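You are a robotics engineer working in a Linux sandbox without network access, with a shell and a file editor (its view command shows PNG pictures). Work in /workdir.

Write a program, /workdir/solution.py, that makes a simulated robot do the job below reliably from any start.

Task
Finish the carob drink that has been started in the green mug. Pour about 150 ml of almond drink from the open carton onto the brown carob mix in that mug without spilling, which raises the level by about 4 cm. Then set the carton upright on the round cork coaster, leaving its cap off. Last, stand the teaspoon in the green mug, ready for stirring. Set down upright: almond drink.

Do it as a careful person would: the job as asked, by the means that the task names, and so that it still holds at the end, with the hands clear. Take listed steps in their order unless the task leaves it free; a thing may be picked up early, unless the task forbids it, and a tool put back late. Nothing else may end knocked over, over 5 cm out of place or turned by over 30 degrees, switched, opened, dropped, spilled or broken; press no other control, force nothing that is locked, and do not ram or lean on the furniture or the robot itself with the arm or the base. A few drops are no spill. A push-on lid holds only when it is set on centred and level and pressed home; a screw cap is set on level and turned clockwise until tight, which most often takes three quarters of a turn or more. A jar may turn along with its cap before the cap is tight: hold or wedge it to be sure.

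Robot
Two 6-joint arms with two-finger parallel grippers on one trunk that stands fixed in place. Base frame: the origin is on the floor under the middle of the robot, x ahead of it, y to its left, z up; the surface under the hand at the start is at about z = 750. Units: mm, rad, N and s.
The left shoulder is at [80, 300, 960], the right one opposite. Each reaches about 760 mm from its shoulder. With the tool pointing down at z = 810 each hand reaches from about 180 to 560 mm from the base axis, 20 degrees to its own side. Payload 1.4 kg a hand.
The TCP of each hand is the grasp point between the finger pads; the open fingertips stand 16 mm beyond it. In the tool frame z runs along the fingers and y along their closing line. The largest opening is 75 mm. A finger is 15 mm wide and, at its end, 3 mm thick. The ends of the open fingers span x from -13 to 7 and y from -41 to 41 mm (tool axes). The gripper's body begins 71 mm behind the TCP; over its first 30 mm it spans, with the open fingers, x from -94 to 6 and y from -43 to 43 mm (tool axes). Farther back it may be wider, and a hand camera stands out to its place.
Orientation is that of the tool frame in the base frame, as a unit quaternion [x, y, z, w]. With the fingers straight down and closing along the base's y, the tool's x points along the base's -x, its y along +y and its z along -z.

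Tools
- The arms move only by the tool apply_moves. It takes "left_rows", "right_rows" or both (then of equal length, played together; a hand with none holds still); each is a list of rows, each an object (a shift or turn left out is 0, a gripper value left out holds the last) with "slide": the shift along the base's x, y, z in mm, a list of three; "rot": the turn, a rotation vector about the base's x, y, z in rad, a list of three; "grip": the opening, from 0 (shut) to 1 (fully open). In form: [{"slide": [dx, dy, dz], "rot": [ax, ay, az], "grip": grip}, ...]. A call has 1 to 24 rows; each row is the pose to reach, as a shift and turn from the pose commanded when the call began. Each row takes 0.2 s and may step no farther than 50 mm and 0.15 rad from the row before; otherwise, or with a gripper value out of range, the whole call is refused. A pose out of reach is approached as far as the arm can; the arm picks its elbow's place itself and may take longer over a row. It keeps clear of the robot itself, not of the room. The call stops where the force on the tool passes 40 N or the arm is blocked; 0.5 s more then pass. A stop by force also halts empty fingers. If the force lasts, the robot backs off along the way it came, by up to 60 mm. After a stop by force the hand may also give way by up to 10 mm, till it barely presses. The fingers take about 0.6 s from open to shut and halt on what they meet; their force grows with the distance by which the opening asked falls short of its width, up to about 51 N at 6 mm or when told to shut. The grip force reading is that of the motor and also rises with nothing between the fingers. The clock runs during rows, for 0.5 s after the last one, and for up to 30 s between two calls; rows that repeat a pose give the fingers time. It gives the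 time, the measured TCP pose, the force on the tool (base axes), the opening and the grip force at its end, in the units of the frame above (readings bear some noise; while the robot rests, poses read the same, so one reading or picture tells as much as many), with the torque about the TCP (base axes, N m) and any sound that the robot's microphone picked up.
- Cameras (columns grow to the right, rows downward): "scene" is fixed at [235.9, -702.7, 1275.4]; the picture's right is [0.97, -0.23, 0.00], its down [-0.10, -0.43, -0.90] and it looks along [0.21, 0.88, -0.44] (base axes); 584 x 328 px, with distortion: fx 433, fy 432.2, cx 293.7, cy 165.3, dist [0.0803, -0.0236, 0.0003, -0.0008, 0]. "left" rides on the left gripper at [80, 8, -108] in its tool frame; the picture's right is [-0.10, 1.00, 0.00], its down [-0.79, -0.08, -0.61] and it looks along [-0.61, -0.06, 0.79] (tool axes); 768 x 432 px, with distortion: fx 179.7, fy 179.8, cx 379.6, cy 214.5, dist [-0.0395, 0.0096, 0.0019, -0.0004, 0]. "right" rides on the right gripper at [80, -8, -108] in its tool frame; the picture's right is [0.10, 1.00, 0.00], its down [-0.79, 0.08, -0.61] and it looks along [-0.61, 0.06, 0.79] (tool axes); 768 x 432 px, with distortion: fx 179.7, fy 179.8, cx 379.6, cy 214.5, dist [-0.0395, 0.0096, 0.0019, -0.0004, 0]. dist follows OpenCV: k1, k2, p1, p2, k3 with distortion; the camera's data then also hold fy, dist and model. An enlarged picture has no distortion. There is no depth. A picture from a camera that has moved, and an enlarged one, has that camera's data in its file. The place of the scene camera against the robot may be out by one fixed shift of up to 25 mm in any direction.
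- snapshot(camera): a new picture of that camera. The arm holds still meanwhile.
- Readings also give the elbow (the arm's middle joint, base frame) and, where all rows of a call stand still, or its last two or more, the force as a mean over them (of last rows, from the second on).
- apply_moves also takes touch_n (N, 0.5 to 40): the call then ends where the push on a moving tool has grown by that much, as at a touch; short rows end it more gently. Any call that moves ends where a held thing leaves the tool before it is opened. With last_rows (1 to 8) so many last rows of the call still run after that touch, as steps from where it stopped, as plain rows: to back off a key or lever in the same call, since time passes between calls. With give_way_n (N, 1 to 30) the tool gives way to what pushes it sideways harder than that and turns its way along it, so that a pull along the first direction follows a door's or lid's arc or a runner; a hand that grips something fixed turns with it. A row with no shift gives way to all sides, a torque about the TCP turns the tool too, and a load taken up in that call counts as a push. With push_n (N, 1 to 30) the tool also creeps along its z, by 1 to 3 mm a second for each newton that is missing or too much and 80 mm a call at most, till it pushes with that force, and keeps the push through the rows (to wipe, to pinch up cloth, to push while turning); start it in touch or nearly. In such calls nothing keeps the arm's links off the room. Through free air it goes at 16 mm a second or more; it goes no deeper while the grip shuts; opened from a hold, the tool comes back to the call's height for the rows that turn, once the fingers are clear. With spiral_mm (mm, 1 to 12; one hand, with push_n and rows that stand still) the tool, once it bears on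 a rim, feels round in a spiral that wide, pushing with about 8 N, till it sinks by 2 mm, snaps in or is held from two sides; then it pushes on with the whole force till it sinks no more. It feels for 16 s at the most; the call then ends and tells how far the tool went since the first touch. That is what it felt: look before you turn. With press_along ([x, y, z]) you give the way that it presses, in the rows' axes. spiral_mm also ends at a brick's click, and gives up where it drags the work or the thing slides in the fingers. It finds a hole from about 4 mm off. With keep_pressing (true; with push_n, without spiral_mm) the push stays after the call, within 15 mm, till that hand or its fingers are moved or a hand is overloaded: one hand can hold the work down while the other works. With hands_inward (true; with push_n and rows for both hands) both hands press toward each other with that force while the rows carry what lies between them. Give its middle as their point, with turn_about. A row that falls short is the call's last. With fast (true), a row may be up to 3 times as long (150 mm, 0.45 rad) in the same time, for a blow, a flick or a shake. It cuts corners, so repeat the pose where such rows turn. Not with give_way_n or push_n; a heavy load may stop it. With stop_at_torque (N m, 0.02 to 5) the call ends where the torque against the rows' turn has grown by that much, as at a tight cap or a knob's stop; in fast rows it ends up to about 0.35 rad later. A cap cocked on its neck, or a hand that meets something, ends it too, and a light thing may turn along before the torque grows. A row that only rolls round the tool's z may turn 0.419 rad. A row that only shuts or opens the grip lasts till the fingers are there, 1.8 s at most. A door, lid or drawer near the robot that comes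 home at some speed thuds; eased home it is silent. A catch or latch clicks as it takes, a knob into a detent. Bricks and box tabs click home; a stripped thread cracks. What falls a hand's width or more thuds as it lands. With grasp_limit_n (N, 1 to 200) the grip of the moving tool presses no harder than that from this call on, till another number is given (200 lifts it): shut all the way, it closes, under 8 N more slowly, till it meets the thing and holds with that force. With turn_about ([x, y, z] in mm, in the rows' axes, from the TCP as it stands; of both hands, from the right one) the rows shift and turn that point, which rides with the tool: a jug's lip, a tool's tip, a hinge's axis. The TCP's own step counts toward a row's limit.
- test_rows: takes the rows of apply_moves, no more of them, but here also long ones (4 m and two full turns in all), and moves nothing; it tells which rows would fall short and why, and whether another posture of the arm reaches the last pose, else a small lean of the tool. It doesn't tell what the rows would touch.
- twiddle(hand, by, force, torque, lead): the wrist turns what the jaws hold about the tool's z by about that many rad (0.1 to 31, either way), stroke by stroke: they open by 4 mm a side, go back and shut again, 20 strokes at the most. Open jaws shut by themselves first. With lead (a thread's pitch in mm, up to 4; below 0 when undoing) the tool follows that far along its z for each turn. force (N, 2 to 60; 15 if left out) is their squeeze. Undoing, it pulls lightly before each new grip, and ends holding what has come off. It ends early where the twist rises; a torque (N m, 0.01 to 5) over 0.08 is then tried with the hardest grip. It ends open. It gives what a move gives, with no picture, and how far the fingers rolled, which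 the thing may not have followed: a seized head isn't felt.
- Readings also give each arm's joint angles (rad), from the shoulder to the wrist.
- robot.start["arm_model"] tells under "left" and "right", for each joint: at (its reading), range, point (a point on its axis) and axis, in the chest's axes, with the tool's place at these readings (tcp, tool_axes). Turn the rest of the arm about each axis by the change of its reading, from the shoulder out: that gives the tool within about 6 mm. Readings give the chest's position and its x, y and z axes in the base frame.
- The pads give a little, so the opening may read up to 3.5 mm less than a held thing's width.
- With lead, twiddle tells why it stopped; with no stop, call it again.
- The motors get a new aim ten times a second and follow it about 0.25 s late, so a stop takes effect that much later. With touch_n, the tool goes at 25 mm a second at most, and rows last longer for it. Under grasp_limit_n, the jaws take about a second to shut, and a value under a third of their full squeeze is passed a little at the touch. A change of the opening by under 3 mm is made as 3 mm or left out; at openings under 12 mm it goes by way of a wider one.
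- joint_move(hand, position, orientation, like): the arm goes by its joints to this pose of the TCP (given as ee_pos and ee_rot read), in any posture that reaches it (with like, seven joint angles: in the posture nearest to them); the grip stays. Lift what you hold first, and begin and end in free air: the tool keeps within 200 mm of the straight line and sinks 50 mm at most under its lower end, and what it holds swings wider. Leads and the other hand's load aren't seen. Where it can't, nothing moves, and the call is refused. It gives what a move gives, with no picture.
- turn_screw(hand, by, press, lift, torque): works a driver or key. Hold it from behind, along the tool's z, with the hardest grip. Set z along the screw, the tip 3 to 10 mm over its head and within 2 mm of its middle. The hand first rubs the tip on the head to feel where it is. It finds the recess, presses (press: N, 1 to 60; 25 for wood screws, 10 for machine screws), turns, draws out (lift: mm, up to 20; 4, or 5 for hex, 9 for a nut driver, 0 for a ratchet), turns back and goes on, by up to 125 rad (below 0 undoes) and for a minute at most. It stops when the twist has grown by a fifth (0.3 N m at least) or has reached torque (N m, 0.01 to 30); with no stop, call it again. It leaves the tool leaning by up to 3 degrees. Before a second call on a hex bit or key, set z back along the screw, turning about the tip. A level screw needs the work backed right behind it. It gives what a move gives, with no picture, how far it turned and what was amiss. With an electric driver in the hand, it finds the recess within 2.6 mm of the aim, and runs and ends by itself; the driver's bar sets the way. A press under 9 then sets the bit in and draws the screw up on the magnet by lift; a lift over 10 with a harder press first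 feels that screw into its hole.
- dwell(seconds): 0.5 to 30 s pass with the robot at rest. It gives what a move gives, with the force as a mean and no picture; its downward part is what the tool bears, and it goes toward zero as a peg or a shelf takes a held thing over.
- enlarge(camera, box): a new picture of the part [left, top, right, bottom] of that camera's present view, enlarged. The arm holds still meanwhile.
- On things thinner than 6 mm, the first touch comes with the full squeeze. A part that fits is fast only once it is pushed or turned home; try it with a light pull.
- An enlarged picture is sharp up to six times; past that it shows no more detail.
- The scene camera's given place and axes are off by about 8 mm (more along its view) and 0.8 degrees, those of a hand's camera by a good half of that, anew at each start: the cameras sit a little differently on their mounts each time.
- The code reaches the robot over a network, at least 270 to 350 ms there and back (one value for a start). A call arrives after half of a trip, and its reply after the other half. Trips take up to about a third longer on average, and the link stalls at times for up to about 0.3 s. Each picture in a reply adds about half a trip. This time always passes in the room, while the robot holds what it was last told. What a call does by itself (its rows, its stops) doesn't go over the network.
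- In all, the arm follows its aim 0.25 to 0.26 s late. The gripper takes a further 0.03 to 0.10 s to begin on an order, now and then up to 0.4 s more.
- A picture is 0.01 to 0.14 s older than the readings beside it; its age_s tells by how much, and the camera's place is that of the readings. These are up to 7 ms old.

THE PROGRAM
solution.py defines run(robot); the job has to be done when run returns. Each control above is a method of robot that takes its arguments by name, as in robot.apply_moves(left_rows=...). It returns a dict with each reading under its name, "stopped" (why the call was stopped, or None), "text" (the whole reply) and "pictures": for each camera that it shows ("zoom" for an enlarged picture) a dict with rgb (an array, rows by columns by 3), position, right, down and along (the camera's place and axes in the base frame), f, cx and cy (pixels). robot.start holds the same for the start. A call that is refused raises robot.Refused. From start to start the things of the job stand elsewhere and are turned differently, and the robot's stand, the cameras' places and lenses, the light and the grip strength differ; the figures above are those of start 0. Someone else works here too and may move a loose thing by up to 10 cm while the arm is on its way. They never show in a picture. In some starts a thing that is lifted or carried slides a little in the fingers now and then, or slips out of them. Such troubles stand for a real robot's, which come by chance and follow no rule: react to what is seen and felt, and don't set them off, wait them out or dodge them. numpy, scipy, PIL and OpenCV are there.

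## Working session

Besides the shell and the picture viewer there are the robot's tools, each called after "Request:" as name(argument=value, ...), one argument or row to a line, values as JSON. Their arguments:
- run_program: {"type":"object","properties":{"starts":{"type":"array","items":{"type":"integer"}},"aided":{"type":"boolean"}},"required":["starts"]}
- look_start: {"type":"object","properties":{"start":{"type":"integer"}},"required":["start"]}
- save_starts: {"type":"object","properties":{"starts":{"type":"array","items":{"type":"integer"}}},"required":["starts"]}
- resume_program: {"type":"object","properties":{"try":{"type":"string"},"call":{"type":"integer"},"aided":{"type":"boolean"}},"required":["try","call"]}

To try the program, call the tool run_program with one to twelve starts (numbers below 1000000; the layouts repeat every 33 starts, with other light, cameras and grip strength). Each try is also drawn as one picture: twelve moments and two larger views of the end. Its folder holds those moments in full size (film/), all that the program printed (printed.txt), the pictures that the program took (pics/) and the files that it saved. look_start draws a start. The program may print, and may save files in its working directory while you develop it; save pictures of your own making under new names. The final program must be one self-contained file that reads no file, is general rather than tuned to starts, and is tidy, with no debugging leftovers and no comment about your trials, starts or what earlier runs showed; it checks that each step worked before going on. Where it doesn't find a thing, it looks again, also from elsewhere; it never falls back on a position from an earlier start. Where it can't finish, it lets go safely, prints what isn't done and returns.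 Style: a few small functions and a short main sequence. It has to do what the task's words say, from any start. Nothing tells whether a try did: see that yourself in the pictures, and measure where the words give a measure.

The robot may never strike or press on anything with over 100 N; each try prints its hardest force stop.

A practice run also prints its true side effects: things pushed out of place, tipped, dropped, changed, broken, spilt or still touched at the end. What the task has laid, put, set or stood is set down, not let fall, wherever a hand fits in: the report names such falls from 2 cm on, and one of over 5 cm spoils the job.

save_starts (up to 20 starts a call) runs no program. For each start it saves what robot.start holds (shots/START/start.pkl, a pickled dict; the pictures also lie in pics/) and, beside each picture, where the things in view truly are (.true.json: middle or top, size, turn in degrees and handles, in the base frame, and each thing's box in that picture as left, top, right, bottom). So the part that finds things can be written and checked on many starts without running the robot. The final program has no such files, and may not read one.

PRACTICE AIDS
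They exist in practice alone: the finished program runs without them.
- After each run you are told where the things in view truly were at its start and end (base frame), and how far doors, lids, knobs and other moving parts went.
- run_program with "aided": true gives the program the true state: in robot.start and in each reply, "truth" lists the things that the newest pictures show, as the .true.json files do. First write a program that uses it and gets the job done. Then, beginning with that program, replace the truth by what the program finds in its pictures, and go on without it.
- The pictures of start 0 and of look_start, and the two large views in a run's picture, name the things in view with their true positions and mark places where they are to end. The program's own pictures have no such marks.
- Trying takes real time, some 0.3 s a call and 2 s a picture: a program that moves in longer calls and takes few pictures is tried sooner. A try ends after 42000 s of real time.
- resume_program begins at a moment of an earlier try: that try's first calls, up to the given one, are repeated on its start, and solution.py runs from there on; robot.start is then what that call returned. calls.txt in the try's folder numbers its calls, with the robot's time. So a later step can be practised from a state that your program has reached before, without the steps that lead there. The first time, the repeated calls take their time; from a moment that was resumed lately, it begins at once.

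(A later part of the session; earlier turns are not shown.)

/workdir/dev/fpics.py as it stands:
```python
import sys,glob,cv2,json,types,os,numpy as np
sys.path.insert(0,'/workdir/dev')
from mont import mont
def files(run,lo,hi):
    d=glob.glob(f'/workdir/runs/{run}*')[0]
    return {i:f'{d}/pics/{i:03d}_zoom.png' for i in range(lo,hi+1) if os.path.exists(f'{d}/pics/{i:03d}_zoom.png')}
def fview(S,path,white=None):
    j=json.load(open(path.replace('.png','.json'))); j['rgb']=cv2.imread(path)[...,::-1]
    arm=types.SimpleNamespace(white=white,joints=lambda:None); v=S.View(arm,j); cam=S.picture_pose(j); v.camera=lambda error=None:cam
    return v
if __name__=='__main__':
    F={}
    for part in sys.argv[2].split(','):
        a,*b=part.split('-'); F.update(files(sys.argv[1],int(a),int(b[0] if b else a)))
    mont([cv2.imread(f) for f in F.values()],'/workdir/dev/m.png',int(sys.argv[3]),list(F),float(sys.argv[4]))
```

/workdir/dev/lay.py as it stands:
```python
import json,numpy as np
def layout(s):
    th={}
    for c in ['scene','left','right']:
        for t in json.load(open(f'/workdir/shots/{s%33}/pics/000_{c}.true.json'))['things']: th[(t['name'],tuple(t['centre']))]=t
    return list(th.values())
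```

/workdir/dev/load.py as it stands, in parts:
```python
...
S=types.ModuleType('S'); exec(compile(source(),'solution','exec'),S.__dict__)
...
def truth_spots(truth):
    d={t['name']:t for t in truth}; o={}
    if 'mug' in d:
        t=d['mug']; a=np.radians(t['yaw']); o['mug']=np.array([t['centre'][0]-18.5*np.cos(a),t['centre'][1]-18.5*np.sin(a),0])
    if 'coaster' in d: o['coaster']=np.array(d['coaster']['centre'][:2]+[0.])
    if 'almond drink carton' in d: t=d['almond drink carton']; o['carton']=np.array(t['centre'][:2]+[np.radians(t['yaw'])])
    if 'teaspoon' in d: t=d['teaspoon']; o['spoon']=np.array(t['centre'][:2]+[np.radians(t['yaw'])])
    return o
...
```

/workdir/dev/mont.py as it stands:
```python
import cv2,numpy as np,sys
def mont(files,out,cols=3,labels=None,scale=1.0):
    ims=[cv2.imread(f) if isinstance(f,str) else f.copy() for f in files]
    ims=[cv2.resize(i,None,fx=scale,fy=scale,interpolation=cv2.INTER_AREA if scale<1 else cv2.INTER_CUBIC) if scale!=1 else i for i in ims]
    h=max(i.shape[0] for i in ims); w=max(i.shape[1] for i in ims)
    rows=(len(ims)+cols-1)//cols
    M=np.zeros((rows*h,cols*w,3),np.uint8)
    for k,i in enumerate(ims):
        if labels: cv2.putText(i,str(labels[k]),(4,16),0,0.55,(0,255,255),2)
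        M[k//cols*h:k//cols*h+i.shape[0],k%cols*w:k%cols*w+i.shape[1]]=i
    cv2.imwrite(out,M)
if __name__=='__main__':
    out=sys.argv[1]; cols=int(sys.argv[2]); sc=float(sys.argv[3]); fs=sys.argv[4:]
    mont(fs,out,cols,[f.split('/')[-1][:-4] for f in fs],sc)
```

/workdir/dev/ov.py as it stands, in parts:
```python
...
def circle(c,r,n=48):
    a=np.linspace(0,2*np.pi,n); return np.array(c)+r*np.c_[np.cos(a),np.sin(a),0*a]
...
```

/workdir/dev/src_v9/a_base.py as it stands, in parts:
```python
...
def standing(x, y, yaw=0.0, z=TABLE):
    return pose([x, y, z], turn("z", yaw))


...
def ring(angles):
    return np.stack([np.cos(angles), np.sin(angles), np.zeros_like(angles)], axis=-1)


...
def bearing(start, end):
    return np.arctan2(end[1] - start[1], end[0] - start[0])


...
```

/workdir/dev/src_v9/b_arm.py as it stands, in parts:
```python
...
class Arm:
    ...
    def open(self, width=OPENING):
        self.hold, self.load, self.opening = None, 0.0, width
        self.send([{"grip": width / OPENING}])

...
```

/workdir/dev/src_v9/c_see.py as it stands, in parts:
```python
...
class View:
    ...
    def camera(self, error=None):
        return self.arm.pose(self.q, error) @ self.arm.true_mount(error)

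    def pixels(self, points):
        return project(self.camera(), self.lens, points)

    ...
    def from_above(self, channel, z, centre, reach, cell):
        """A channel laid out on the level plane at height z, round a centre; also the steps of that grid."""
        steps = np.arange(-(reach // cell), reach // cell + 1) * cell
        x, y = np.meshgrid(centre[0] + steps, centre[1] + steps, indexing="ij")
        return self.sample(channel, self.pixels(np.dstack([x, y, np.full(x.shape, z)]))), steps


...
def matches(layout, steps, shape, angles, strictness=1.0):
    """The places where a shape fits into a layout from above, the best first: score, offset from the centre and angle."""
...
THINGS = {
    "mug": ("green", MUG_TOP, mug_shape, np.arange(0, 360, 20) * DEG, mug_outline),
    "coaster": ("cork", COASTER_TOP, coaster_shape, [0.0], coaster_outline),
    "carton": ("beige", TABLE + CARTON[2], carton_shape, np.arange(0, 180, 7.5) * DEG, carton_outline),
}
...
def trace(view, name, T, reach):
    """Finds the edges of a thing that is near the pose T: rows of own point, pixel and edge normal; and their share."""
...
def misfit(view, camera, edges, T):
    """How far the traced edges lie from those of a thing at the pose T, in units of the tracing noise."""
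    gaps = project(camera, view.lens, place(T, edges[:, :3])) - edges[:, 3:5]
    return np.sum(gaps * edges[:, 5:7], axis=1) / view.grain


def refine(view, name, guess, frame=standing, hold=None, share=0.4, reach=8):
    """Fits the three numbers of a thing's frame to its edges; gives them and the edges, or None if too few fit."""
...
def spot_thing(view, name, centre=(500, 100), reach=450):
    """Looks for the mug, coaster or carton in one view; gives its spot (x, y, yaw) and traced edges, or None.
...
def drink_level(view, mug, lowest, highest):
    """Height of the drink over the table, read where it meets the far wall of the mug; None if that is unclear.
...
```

View /workdir/dev/m.png

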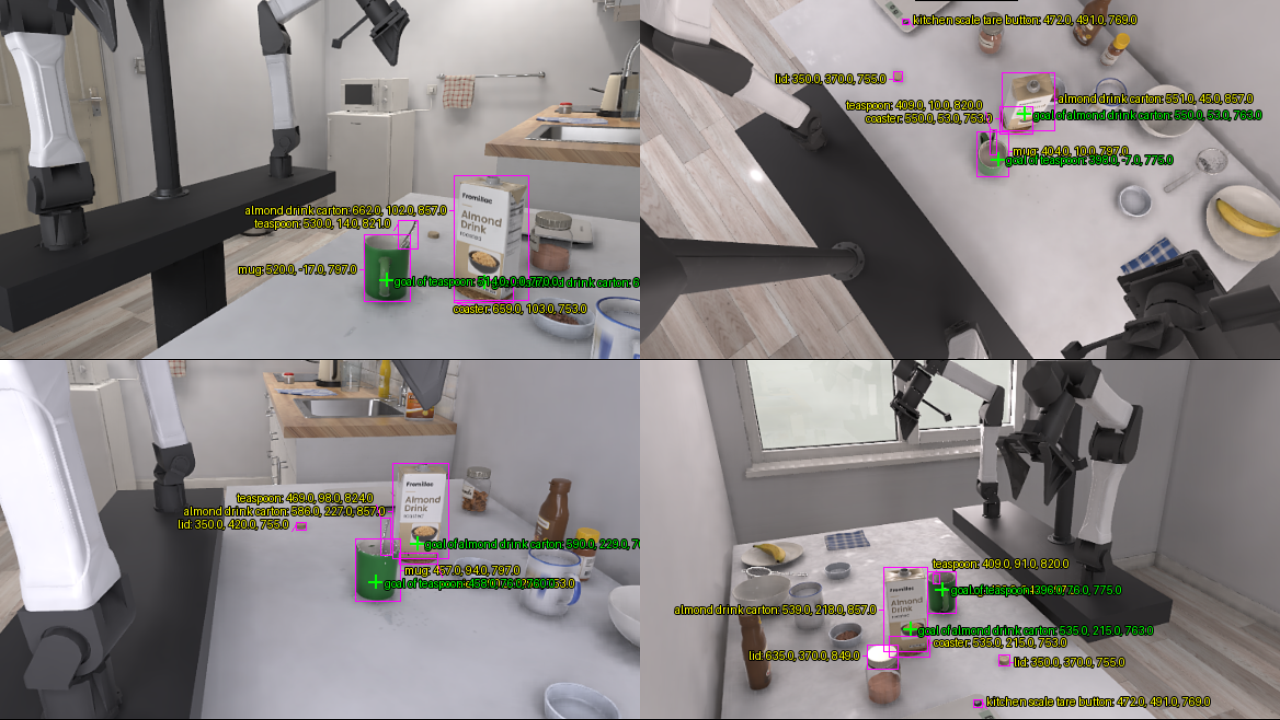

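Request:
run_program(
  starts=[404,405,406,407,408,409],
  aided=false,
)

```text
start 404: the program ran to its end; ended at 308 s after 174 calls; force stops 0; side effects: none; picture: runs/060_start404/film.png
truly, at the start (base frame, mm): almond drink carton middle [363.0, 113.0, 851.0], turned 120.0 degrees; mug middle [526.0, 4.0, 797.0], turned 93.0 degrees; coaster middle [526.0, 279.0, 753.0], turned 5.0 degrees; teaspoon middle [359.0, -100.0, 757.0], turned 44.0 degrees; lid middle [350.0, 320.0, 755.0], turned -90.0 degrees; kitchen scale tare button middle [472.0, 441.0, 769.0], slid to -0.0 (shut 0.0, open 2.0); lid middle [675.0, 275.0, 849.0], turned -75.0 degrees; kitchen scale middle [555.0, 500.0, 759.0], turned -87.0 degrees; carob jar middle [675.0, 275.0, 801.0], turned -75.0 degrees; small dish middle [675.0, -345.0, 763.0], turned -90.0 degrees; napkin middle [561.0, -576.0, 752.0], its own corners [[489.0, -491.0, 751.0], [486.0, -503.0, 752.0], [494.0, -500.0, 753.0], [496.0, -499.0, 755.0]], 27% lying open; small dish middle [715.0, 40.0, 763.0], turned -90.0 degrees
truly, at the end (base frame, mm): almond drink carton middle [525.0, 282.0, 857.0], turned 169.0 degrees; mug middle [526.0, 4.0, 797.0], turned 93.0 degrees; coaster middle [526.0, 279.0, 753.0], turned 5.0 degrees; teaspoon middle [544.0, -1.0, 820.0], turned -140.0 degrees; lid middle [350.0, 320.0, 755.0], turned -90.0 degrees; kitchen scale tare button middle [472.0, 441.0, 769.0], slid to -0.0 (shut 0.0, open 2.0)
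truly, parts that move: kitchen scale tare button slides from 0 (shut) to 2 (open) mm: -0 at the start, -0 to -0 on the way, -0 at the end; syrup bottle flip lid turns from 0 (shut) to 150 (open) degrees: -0 at the start, -0 to -0 on the way, -0 at the end
stand_spoon: the right hand lost what it held
Done: the level has risen by 38 mm, the carton is on the coaster and the spoon stands in the mug.

start 405: the program ran to its end; ended at 257 s after 151 calls; force stops 0; side effects: none; picture: runs/060_start405/film.png
truly, at the start (base frame, mm): almond drink carton middle [357.0, 206.0, 851.0], turned -50.0 degrees; mug middle [563.0, -22.0, 797.0], turned -88.0 degrees; coaster middle [595.0, 118.0, 753.0], turned 152.0 degrees; teaspoon middle [347.0, -174.0, 757.0], turned -138.0 degrees; lid middle [400.0, 370.0, 755.0], turned -90.0 degrees; kitchen scale tare button middle [522.0, 491.0, 769.0], slid to -0.0 (shut 0.0, open 2.0); lid middle [726.0, 325.0, 849.0], turned -75.0 degrees; napkin middle [611.0, -526.0, 752.0], its own corners [[539.0, -441.0, 751.0], [536.0, -453.0, 752.0], [544.0, -450.0, 753.0], [546.0, -449.0, 755.0]], 27% lying open; carob jar middle [726.0, 325.0, 801.0], turned -75.0 degrees; kitchen scale middle [605.0, 550.0, 759.0], turned -87.0 degrees; small dish middle [726.0, -295.0, 763.0], turned -90.0 degrees; small dish middle [766.0, 90.0, 763.0], turned -90.0 degrees
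truly, at the end (base frame, mm): almond drink carton middle [594.0, 113.0, 857.0], turned -17.0 degrees; mug middle [563.0, -22.0, 797.0], turned -88.0 degrees; coaster middle [595.0, 118.0, 753.0], turned 152.0 degrees; teaspoon middle [579.0, 8.0, 821.0], turned -140.0 degrees; lid middle [400.0, 370.0, 755.0], turned -90.0 degrees
truly, parts that move: kitchen scale tare button slides from 0 (shut) to 2 (open) mm: -0 at the start, -0 to -0 on the way, -0 at the end; syrup bottle flip lid turns from 0 (shut) to 150 (open) degrees: -0 at the start, -0 to -0 on the way, -0 at the end
Done: the level has risen by 40 mm, the carton is on the coaster and the spoon stands in the mug.

start 406: the program ran to its end; ended at 509 s after 295 calls; force stops 0; side effects: none; picture: runs/060_start406/film.png
truly, at the start (base frame, mm): almond drink carton middle [459.0, 189.0, 851.0], turned 131.0 degrees; mug middle [464.0, -32.0, 797.0], turned 115.0 degrees; coaster middle [696.0, 8.0, 753.0], turned -158.0 degrees; teaspoon middle [430.0, -168.0, 757.0], turned 30.0 degrees; lid middle [550.0, 270.0, 755.0], turned -90.0 degrees; kitchen scale tare button middle [672.0, 391.0, 769.0], slid to -0.0 (shut 0.0, open 2.0); lid middle [777.0, 225.0, 849.0], turned -75.0 degrees; carob jar middle [777.0, 225.0, 801.0], turned -75.0 degrees; kitchen scale middle [755.0, 450.0, 759.0], turned -87.0 degrees; small dish middle [777.0, -395.0, 763.0], turned -90.0 degrees
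truly, at the end (base frame, mm): almond drink carton middle [685.0, 6.0, 857.0], turned 165.0 degrees; mug middle [464.0, -32.0, 797.0], turned 115.0 degrees; coaster middle [697.0, 8.0, 753.0], turned -158.0 degrees; teaspoon middle [488.0, -36.0, 820.0], turned -147.0 degrees
truly, parts that move: kitchen scale tare button slides from 0 (shut) to 2 (open) mm: -0 at the start, -0 to -0 on the way, -0 at the end; syrup bottle flip lid turns from 0 (shut) to 150 (open) degrees: -0 at the start, -0 to -0 on the way, -0 at the end
set_carton_on_coaster: the carton was not found
Done: the level has risen by 37 mm, the carton is on the coaster and the spoon stands in the mug.

start 407: the program ran to its end; ended at 287 s after 172 calls; force stops 0; side effects: none; picture: runs/060_start407/film.png
truly, at the start (base frame, mm): almond drink carton middle [558.0, 241.0, 851.0], turned -98.0 degrees; mug middle [491.0, 73.0, 797.0], turned 74.0 degrees; coaster middle [623.0, 84.0, 753.0], turned 1.0 degrees; teaspoon middle [332.0, -94.0, 757.0], turned -164.0 degrees; lid middle [400.0, 370.0, 755.0], turned -90.0 degrees; kitchen scale tare button middle [522.0, 491.0, 769.0], slid to -0.0 (shut 0.0, open 2.0); lid middle [719.0, 325.0, 849.0], turned -75.0 degrees; napkin middle [611.0, -526.0, 752.0], its own corners [[539.0, -441.0, 751.0], [536.0, -453.0, 752.0], [544.0, -450.0, 753.0], [546.0, -449.0, 755.0]], 27% lying open; carob jar middle [719.0, 325.0, 801.0], turned -75.0 degrees; small dish middle [719.0, -295.0, 763.0], turned -90.0 degrees; kitchen scale middle [605.0, 550.0, 759.0], turned -87.0 degrees; small dish middle [759.0, 90.0, 763.0], turned -90.0 degrees
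truly, at the end (base frame, mm): almond drink carton middle [627.0, 84.0, 857.0], turned 140.0 degrees; mug middle [491.0, 73.0, 797.0], turned 74.0 degrees; coaster middle [623.0, 84.0, 753.0], turned 1.0 degrees; teaspoon middle [500.0, 71.0, 820.0], turned -134.0 degrees; lid middle [400.0, 370.0, 755.0], turned -90.0 degrees
truly, parts that move: kitchen scale tare button slides from 0 (shut) to 2 (open) mm: -0 at the start, -0 to -0 on the way, -0 at the end; syrup bottle flip lid turns from 0 (shut) to 150 (open) degrees: -0 at the start, -0 to -0 on the way, -0 at the end
Done: the level has risen by 37 mm, the carton is on the coaster and the spoon stands in the mug.

start 408: the program ran to its end; ended at 268 s after 148 calls; force stops 0; side effects: none; picture: runs/060_start408/film.png
truly, at the start (base frame, mm): almond drink carton middle [581.0, 238.0, 851.0], turned -152.0 degrees; mug middle [490.0, 58.0, 797.0], turned 53.0 degrees; coaster middle [700.0, 221.0, 753.0], turned -90.0 degrees; teaspoon middle [538.0, -241.0, 757.0], turned -20.0 degrees; lid middle [500.0, 420.0, 755.0], turned -90.0 degrees; kitchen scale tare button middle [622.0, 541.0, 769.0], slid to -0.0 (shut 0.0, open 2.0); napkin middle [711.0, -476.0, 752.0], its own corners [[639.0, -391.0, 751.0], [636.0, -403.0, 752.0], [644.0, -400.0, 753.0], [646.0, -399.0, 755.0]], 27% lying open; lid middle [785.0, 336.0, 849.0], turned -75.0 degrees; carob jar middle [785.0, 336.0, 801.0], turned -75.0 degrees; small dish middle [785.0, -284.0, 763.0], turned -90.0 degrees; kitchen scale middle [705.0, 600.0, 759.0], turned -87.0 degrees
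truly, at the end (base frame, mm): almond drink carton middle [704.0, 221.0, 857.0], turned 173.0 degrees; mug middle [490.0, 58.0, 797.0], turned 54.0 degrees; coaster middle [700.0, 221.0, 753.0], turned -90.0 degrees; teaspoon middle [491.0, 61.0, 820.0], turned -136.0 degrees; lid middle [500.0, 420.0, 755.0], turned -90.0 degrees
truly, parts that move: kitchen scale tare button slides from 0 (shut) to 2 (open) mm: -0 at the start, -0 to -0 on the way, -0 at the end; syrup bottle flip lid turns from 0 (shut) to 150 (open) degrees: -0 at the start, -0 to -0 on the way, -0 at the end
Done: the level has risen by 37 mm, the carton is on the coaster and the spoon stands in the mug.

start 409: the program ran to its end; ended at 294 s after 172 calls; force stops 0; side effects: none; picture: runs/060_start409/film.png
truly, at the start (base frame, mm): almond drink carton middle [474.0, 227.0, 851.0], turned -115.0 degrees; mug middle [445.0, -58.0, 797.0], turned 71.0 degrees; coaster middle [539.0, 85.0, 753.0], turned 163.0 degrees; teaspoon middle [524.0, -231.0, 757.0], turned -137.0 degrees; lid middle [400.0, 320.0, 755.0], turned -90.0 degrees; small dish middle [685.0, -387.0, 763.0], turned -90.0 degrees; napkin middle [611.0, -576.0, 752.0], its own corners [[539.0, -491.0, 751.0], [536.0, -503.0, 752.0], [544.0, -500.0, 753.0], [546.0, -499.0, 755.0]], 27% lying open; kitchen scale middle [605.0, 500.0, 759.0], turned -87.0 degrees; lid middle [685.0, 233.0, 849.0], turned -75.0 degrees; carob jar middle [685.0, 233.0, 801.0], turned -75.0 degrees; painted mug middle [800.0, -140.0, 801.0], turned -90.0 degrees
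truly, at the end (base frame, mm): almond drink carton middle [544.0, 80.0, 857.0], turned 156.0 degrees; mug middle [446.0, -57.0, 797.0], turned 75.0 degrees; coaster middle [539.0, 85.0, 753.0], turned 163.0 degrees; teaspoon middle [456.0, -59.0, 820.0], turned -152.0 degrees; lid middle [400.0, 320.0, 755.0], turned -90.0 degrees; kitchen scale tare button middle [522.0, 441.0, 769.0], slid to -0.0 (shut 0.0, open 2.0)
truly, parts that move: kitchen scale tare button slides from 0 (shut) to 2 (open) mm: -0 at the start, -0 to -0 on the way, -0 at the end; syrup bottle flip lid turns from 0 (shut) to 150 (open) degrees: -0 at the start, -0 to -0 on the way, -0 at the end
Done: the level has risen by 37 mm, the carton is on the coaster and the spoon stands in the mug.
```

```bash
cd /workdir/dev; python3 - <<'E'
import cv2,numpy as np
ims=[cv2.imread(f'../runs/060_start{s}/film.png') for s in range(404,410)]
cv2.imwrite('m1.png',np.vstack([np.hstack([i[620:980,:640] for i in ims[k:k+2]]) for k in (0,2,4)]))
E
cat > t_fin.py <<'E'
from load import *
from fpics import *
import collections
ims=[];names=[]
for run in ['059_start424','059_start401','059_start402','059_start403']+[f'060_start{s}' for s in range(404,410)]:
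    F=files(run,0,400); J={i:json.load(open(f[:-3]+'json')) for i,f in F.items()}
    pos={i:np.array(j['position']) for i,j in J.items()}
    if not pos: print(run,'no pictures'); continue
    same=max(([k for k in pos if np.linalg.norm(pos[k]-pos[i])<4] for i in pos),key=len)
    white=fview(S,F[min(F)]).arm.white; mug=truth_spots(layout(int(run[-3:])))['mug']; out=[]
    for i,rng in ((same[0],(10,48)),(same[-1],(45,80))):
        v=fview(S,F[i],white); m=S.spot_thing(v,'mug',mug,130)[0]; h=S.drink_level(v,m,*rng); out.append(h)
        im=v.lens['rgb'][...,::-1].copy(); c=v.pixels(np.r_[m[:2],815]); r=int(v.lens['f']*68/np.linalg.norm(v.camera()[:3,3]-np.r_[m[:2],815]))
        b=S.bearing(v.camera()[:3,3],m)
        for z,col in ((out[0],(0,0,255)),(out[0]+40,(255,0,0))):
            for p in v.pixels(np.r_[m[:2],750+z]+(33.2+0.035*z)*S.ring(b+np.radians([-30,-15,0,15,30]))): cv2.circle(im,tuple(np.int32(p)),2,col,-1)
        im=cv2.getRectSubPix(im,(2*r,2*r),tuple(map(float,c))); ims.append(cv2.resize(im,(320,320))); names.append(f'{run[-3:]}/{i}')
    print(run,np.round(out,1),'rise',round(out[1]-out[0],1),'ml',round((out[1]-out[0])*3.8))
mont(ims,'/workdir/dev/m.png',4,names,1.0)
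E
python3 t_fin.py
```

```text
059_start424 [25.6 64.5] rise 38.9 ml 148
059_start401 [19.8 60.8] rise 40.9 ml 156
059_start402 [27.5 66.7] rise 39.2 ml 149
059_start403 [34.2 72.5] rise 38.4 ml 146
060_start404 [12.5 57.9] rise 45.5 ml 173
060_start405 [26.7 67.6] rise 40.9 ml 155
060_start406 [26.8 64.9] rise 38.1 ml 145
060_start407 [29.8 65.9] rise 36.2 ml 137
060_start408 [21.1 58.4] rise 37.3 ml 142
060_start409 [21.8 58.3] rise 36.6 ml 139
```

View /workdir/dev/m1.png

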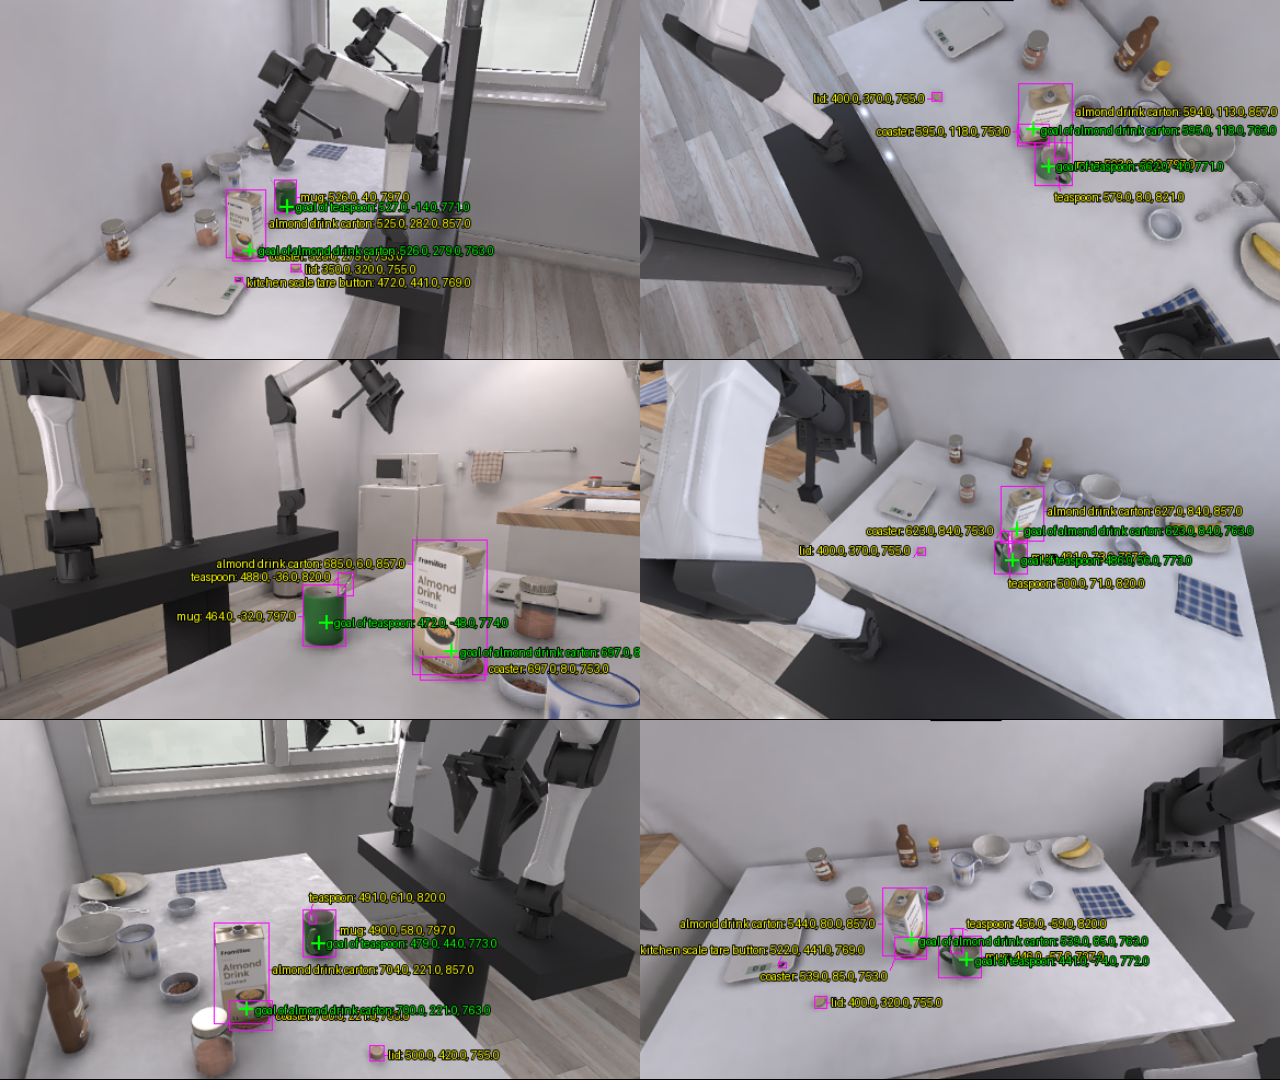

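View /workdir/dev/m.png

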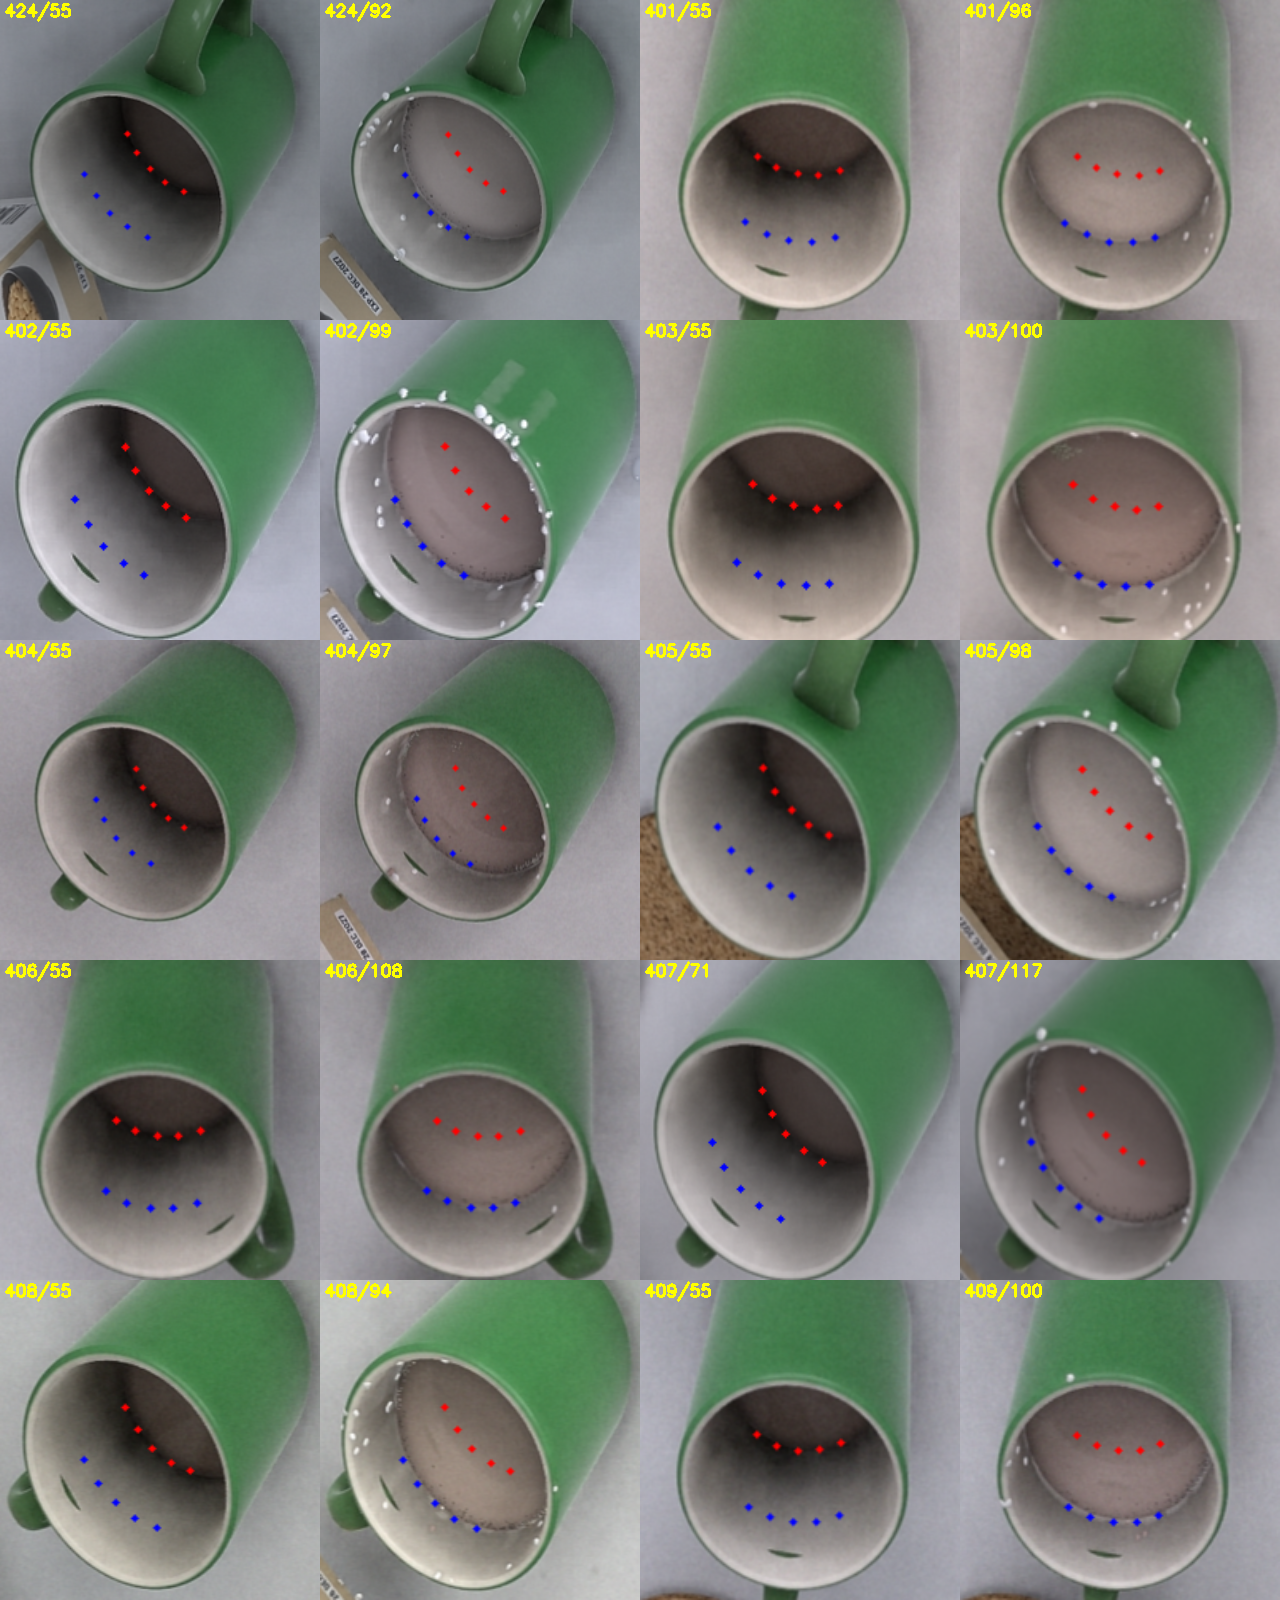

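```bash
cd /workdir/dev; python3 fpics.py 060_start406 110-250 7 0.26; python3 -c "
from fpics import *
for i,f in files('060_start406',110,250).items(): print(i,np.round(json.load(open(f[:-3]+'json'))['position']).astype(int),end='; ')"
```

```text
111 [434 186 851]; 113 [573  66 861]; 114 [ 425 -113 1081]; 119 [ 425 -113 1081]; 123 [ 449  112 1123]; 125 [ 550  251 1203]; 127 [ 370  105 1104]; 130 [ 390   33 1124]; 132 [ 398  -73 1188]; 134 [ 420  189 1107]; 137 [ 443  210 1155]; 139 [ 488  -84 1089]; 141 [ 531  214 1181]; 144 [ 389  -40 1159]; 146 [ 343  -85 1116]; 148 [ 501  135 1186]; 151 [ 437   34 1107]; 153 [ 555   81 1086]; 155 [ 559  172 1075]; 158 [ 498  171 1140]; 160 [ 515   62 1095]; 162 [ 565  182 1179]; 164 [ 537  274 1162]; 166 [ 554  308 1128]; 173 [463 106 970]; 175 [556 250 997]; 178 [440 121 984]; 180 [ 402   26 1047]; 182 [489  32 979]; 184 [470 179 969]; 186 [527 190 966]; 189 [ 413 -108 1002]; 191 [530 221 999]; 193 [ 407  134 1027]; 195 [ 440 -163  958]; 197 [ 445 -114  951]; 200 [481  62 982]; 202 [576  88 922]; 204 [611 237 951]; 206 [621 241 982]; 208 [506 148 976]; 211 [589 112 955]; 213 [456 -43 966]; 215 [546 270 978]; 217 [638 352 976]; 221 [ 448  111 1108]; 223 [ 549  253 1195]; 225 [ 369  104 1107]; 227 [ 392   31 1124]; 229 [ 395  -71 1182]; 232 [ 420  192 1112]; 234 [ 443  207 1160]; 237 [587  49 920]; 239 [ 460   99 1104]; 241 [ 373   95 1111]; 243 [ 360   59 1152]; 246 [ 426  183 1120]; 249 [590  45 927]; 
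```

View /workdir/dev/m.png

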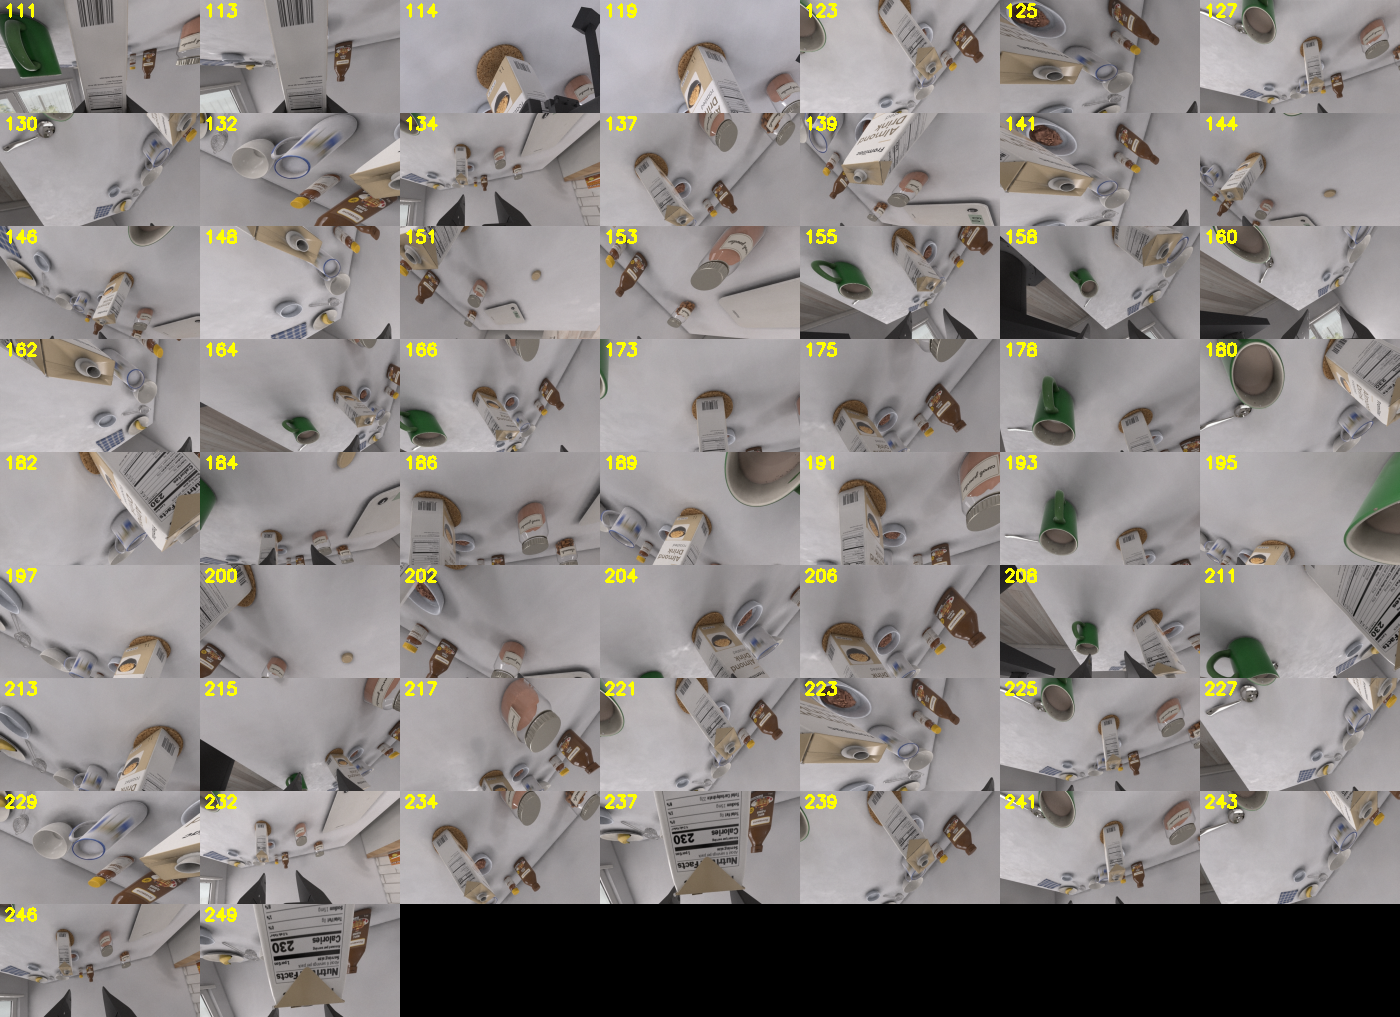

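```bash
cd /workdir/dev; cat > t_f1.py <<'E'
from load import *
from fpics import *
np.set_printoptions(precision=2,suppress=True,linewidth=200)
F=files('060_start406',0,300); 
for i in sorted(F)[:12]: print(i,json.load(open(F[i][:-3]+'json'))['position'],end=' ')
print()
left=[i for i in sorted(F) if json.load(open(F[i][:-3]+'json'))['position'][1]>100][0]
white=fview(S,F[left]).arm.white; print(left,white)
ims=[];names=[]
for i in (123,125,127,134,137,139,144,146,155,164,166,234,239,246):
    v=fview(S,F[i],white); ch,top,shape,angles,_=S.THINGS['carton']; c=np.array([690,8.])
    L,steps=v.from_above(ch,top+6,c,180,3); out=[]
    for score,off,ang in list(S.matches(*v.from_above(ch,top,c,180,3),shape,angles))[:2]:
        g=np.r_[c+off,ang]; r=S.refine(v,'carton',g,share=0.01); q=None
        if r: e,f=S.trace(v,'carton',S.standing(*r[0]),4); q=f*np.mean(abs(S.misfit(v,v.camera(),e,S.standing(*r[0])))<3)
        out.append((round(float(score),2),g[:2].round(),round(np.degrees(ang)),q and round(q,2),round(0.46/max(score,.01),2)))
    print(i,out)
    if i in (123,127,137,166,234,246):
        im=v.lens['rgb'][...,::-1]; p=v.pixels(np.r_[c,880]); f=lambda a:cv2.getRectSubPix(np.ascontiguousarray(a),(330,330),tuple(map(float,p)))
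        ims.append(np.hstack([f(im),cv2.cvtColor(f(np.uint8(v.channels['beige']*255)),cv2.COLOR_GRAY2BGR)])); names.append(i)
mont(ims,'/workdir/dev/m.png',2,names,1.0)
E
python3 t_f1.py; awk '{printf "%s:%s ", $1, substr($4,1,1)}' ../runs/060_start406/calls.txt | cut -c600-1800
```

```text
6 [231.4, -182.1, 1210.3] 7 [231.4, -182.1, 1210.3] 10 [230.8, -250.0, 1332.6] 14 [181.5, -86.7, 1371.7] 16 [289.0, -174.3, 1373.4] 17 [289.0, -174.3, 1373.4] 21 [235.8, 327.0, 1220.9] 22 [235.8, 327.0, 1220.9] 25 [217.5, 294.1, 1407.4] 27 [208.8, 117.7, 1329.7] 31 [225.2, 326.4, 1335.7] 32 [225.2, 326.4, 1335.7] 
21 [ 0.01 -0.01 -0.  ]
123 [(0.68, array([708.,  11.]), 158, np.float64(0.96), np.float32(0.68)), (0.35, array([675.,  23.]), 158, np.float64(0.23), np.float32(1.33))]
125 [(0.79, array([696.,  14.]), 158, np.float64(0.53), np.float32(0.59)), (0.31, array([645.,  35.]), 158, np.float64(0.14), np.float32(1.47))]
127 [(0.52, array([699.,  14.]), 158, np.float64(0.88), np.float32(0.89)), (0.35, array([666.,  29.]), 158, np.float64(0.3), np.float32(1.33))]
134 [(0.56, array([684.,  20.]), 158, np.float64(0.88), np.float32(0.83)), (0.31, array([651.,  32.]), 158, np.float64(0.23), np.float32(1.51))]
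137 [(0.67, array([693.,  17.]), 158, np.float64(0.75), np.float32(0.69)), (0.32, array([660.,  29.]), 158, np.float64(0.23), np.float32(1.42))]
139 [(0.74, array([693.,  11.]), 158, np.float64(0.78), np.float32(0.62)), (0.4, array([642.,  41.]), 142, np.float64(0.19), np.float32(1.14))]
144 [(0.73, array([693.,  11.]), 158, np.float64(0.8), np.float32(0.63)), (0.31, array([642.,  41.]), 142, np.float64(0.27), np.float32(1.47))]
146 [(0.54, array([708.,  17.]), 158, np.float64(0.89), np.float32(0.85)), (0.37, array([675.,  29.]), 38, np.float64(0.25), np.float32(1.24))]
155 [(0.61, array([708.,   2.]), 158, np.float64(0.83), np.float32(0.76)), (0.38, array([675.,  14.]), 158, np.float64(0.28), np.float32(1.2))]
164 [(0.62, array([699.,  14.]), 158, np.float64(0.98), np.float32(0.74)), (0.32, array([642.,  29.]), 172, np.float64(0.25), np.float32(1.43))]
166 [(0.52, array([696.,  17.]), 158, np.float64(0.97), np.float32(0.88)), (0.3, array([642.,  35.]), 165, np.float64(0.33), np.float32(1.55))]
234 [(0.7, array([693.,  17.]), 158, np.float64(0.75), np.float32(0.65)), (0.32, array([660.,  29.]), 158, np.float64(0.27), np.float32(1.45))]
239 [(0.63, array([711.,   8.]), 158, np.float64(0.92), np.float32(0.73)), (0.36, array([678.,  20.]), 158, np.float64(0.17), np.float32(1.29))]
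246 [(0.62, array([684.,  17.]), 158, np.float64(0.89), np.float32(0.74)), (0.29, array([651.,  29.]), 165, np.float64(0.23), np.float32(1.57))]
 119:e 120:a 121:e 122:a 123:e 124:a 125:e 126:a 127:e 128:a 129:e 130:a 131:e 132:a 133:e 134:a 135:e 136:a 137:e 138:a 139:e 140:a 141:a 142:a 143:a 144:a 145:e 146:a 147:e 148:a 149:e 150:a 151:e 152:a 153:e 154:a 155:e 156:a 157:e 158:a 159:e 160:a 161:e 162:a 163:e 164:a 165:e 166:a 167:e 168:a 169:e 170:a 171:e 172:a 173:e 174:a 175:e 176:a 177:e 178:a 179:e 180:a 181:e 182:a 183:e 184:a 185:e 186:a 187:a 188:e 189:a 190:e 191:a 192:e 193:a 194:e 195:a 196:e 197:a 198:e 199:a 200:e 201:a 202:a 203:e 204:a 205:e 206:a 207:e 208:a 209:e 210:a 211:e 212:a 213:a 214:e 215:a 216:a 217:a 218:a 219:e 220:a 221:a 222:a 223:e 224:a 225:e 226:e 227:a 228:a 229:a 230:e 231:d 232:e 233:a 234:a 235:e 236:a 237:a 238:e 239:a 240:a 241:e 242:a 243:e 244:a 245:e 246:a 247:a 248:a 249:a 250:a 251:a 252:a 253:a 254:a 255:a 256:a 257:a 258:a 259:a 260:a 261:a 262:a 263:a 264:a 265:a 266:e 267:a 268:e 269:a 270:e 271:a 272:a 273:a 274:a 275:a 276:a 277:a 278:a 279:a 280:a 281:a 282:e 283:a 284:a 285:a 286:e 287:a 288:e 289:a 290:a 291:a 292:a 293:a 294:e 295:a 
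```

View /workdir/dev/m.png

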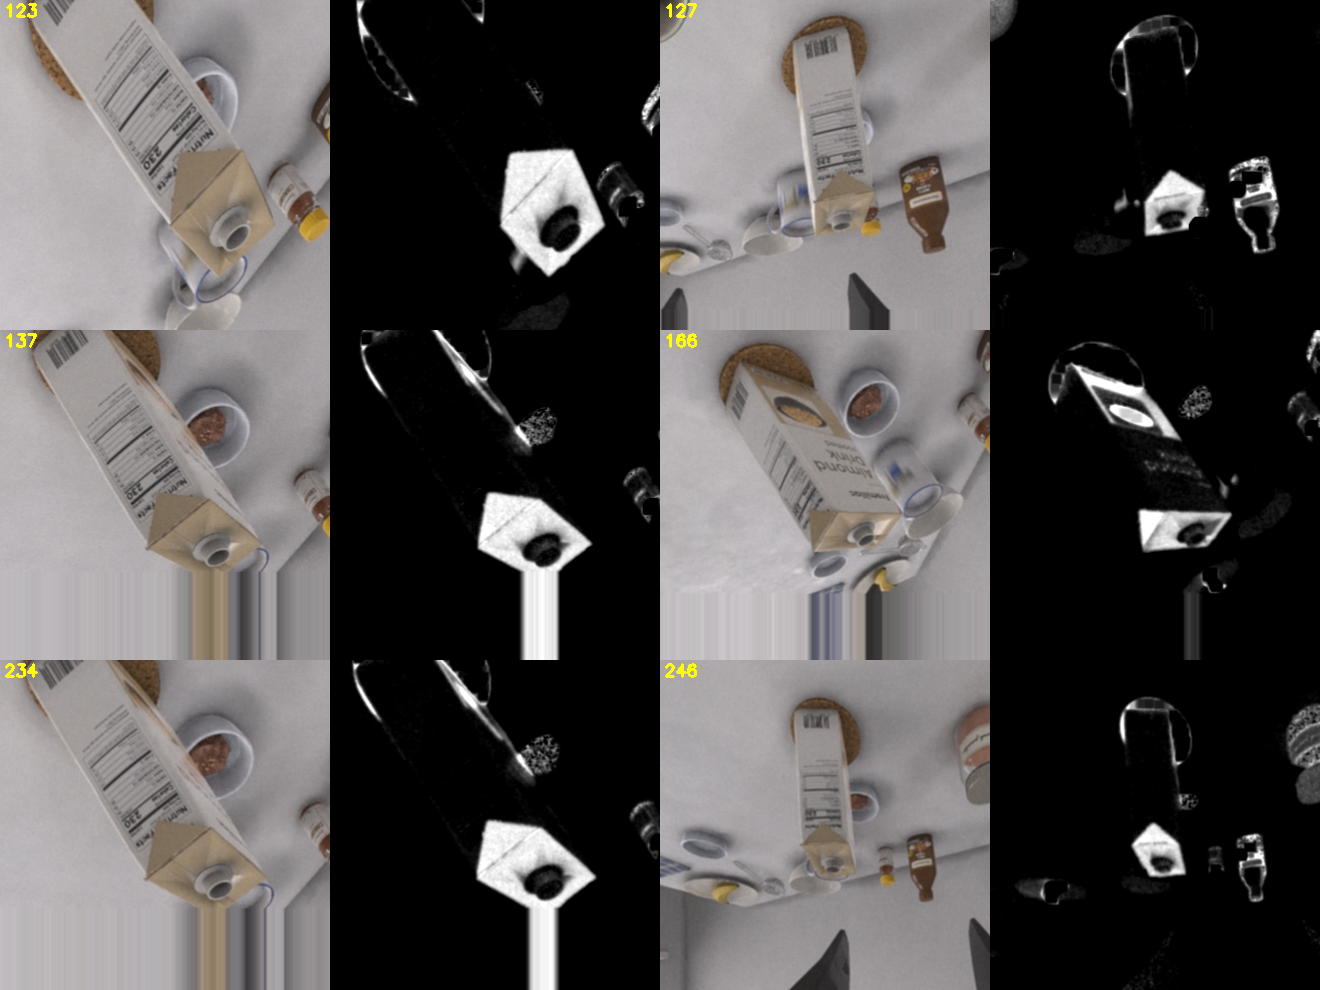

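Request:
save_starts(
  starts=[406],
)

```text
shots/406: start.pkl, pics/000_scene.true.json, pics/000_right.true.json, pics/000_left.true.json
```

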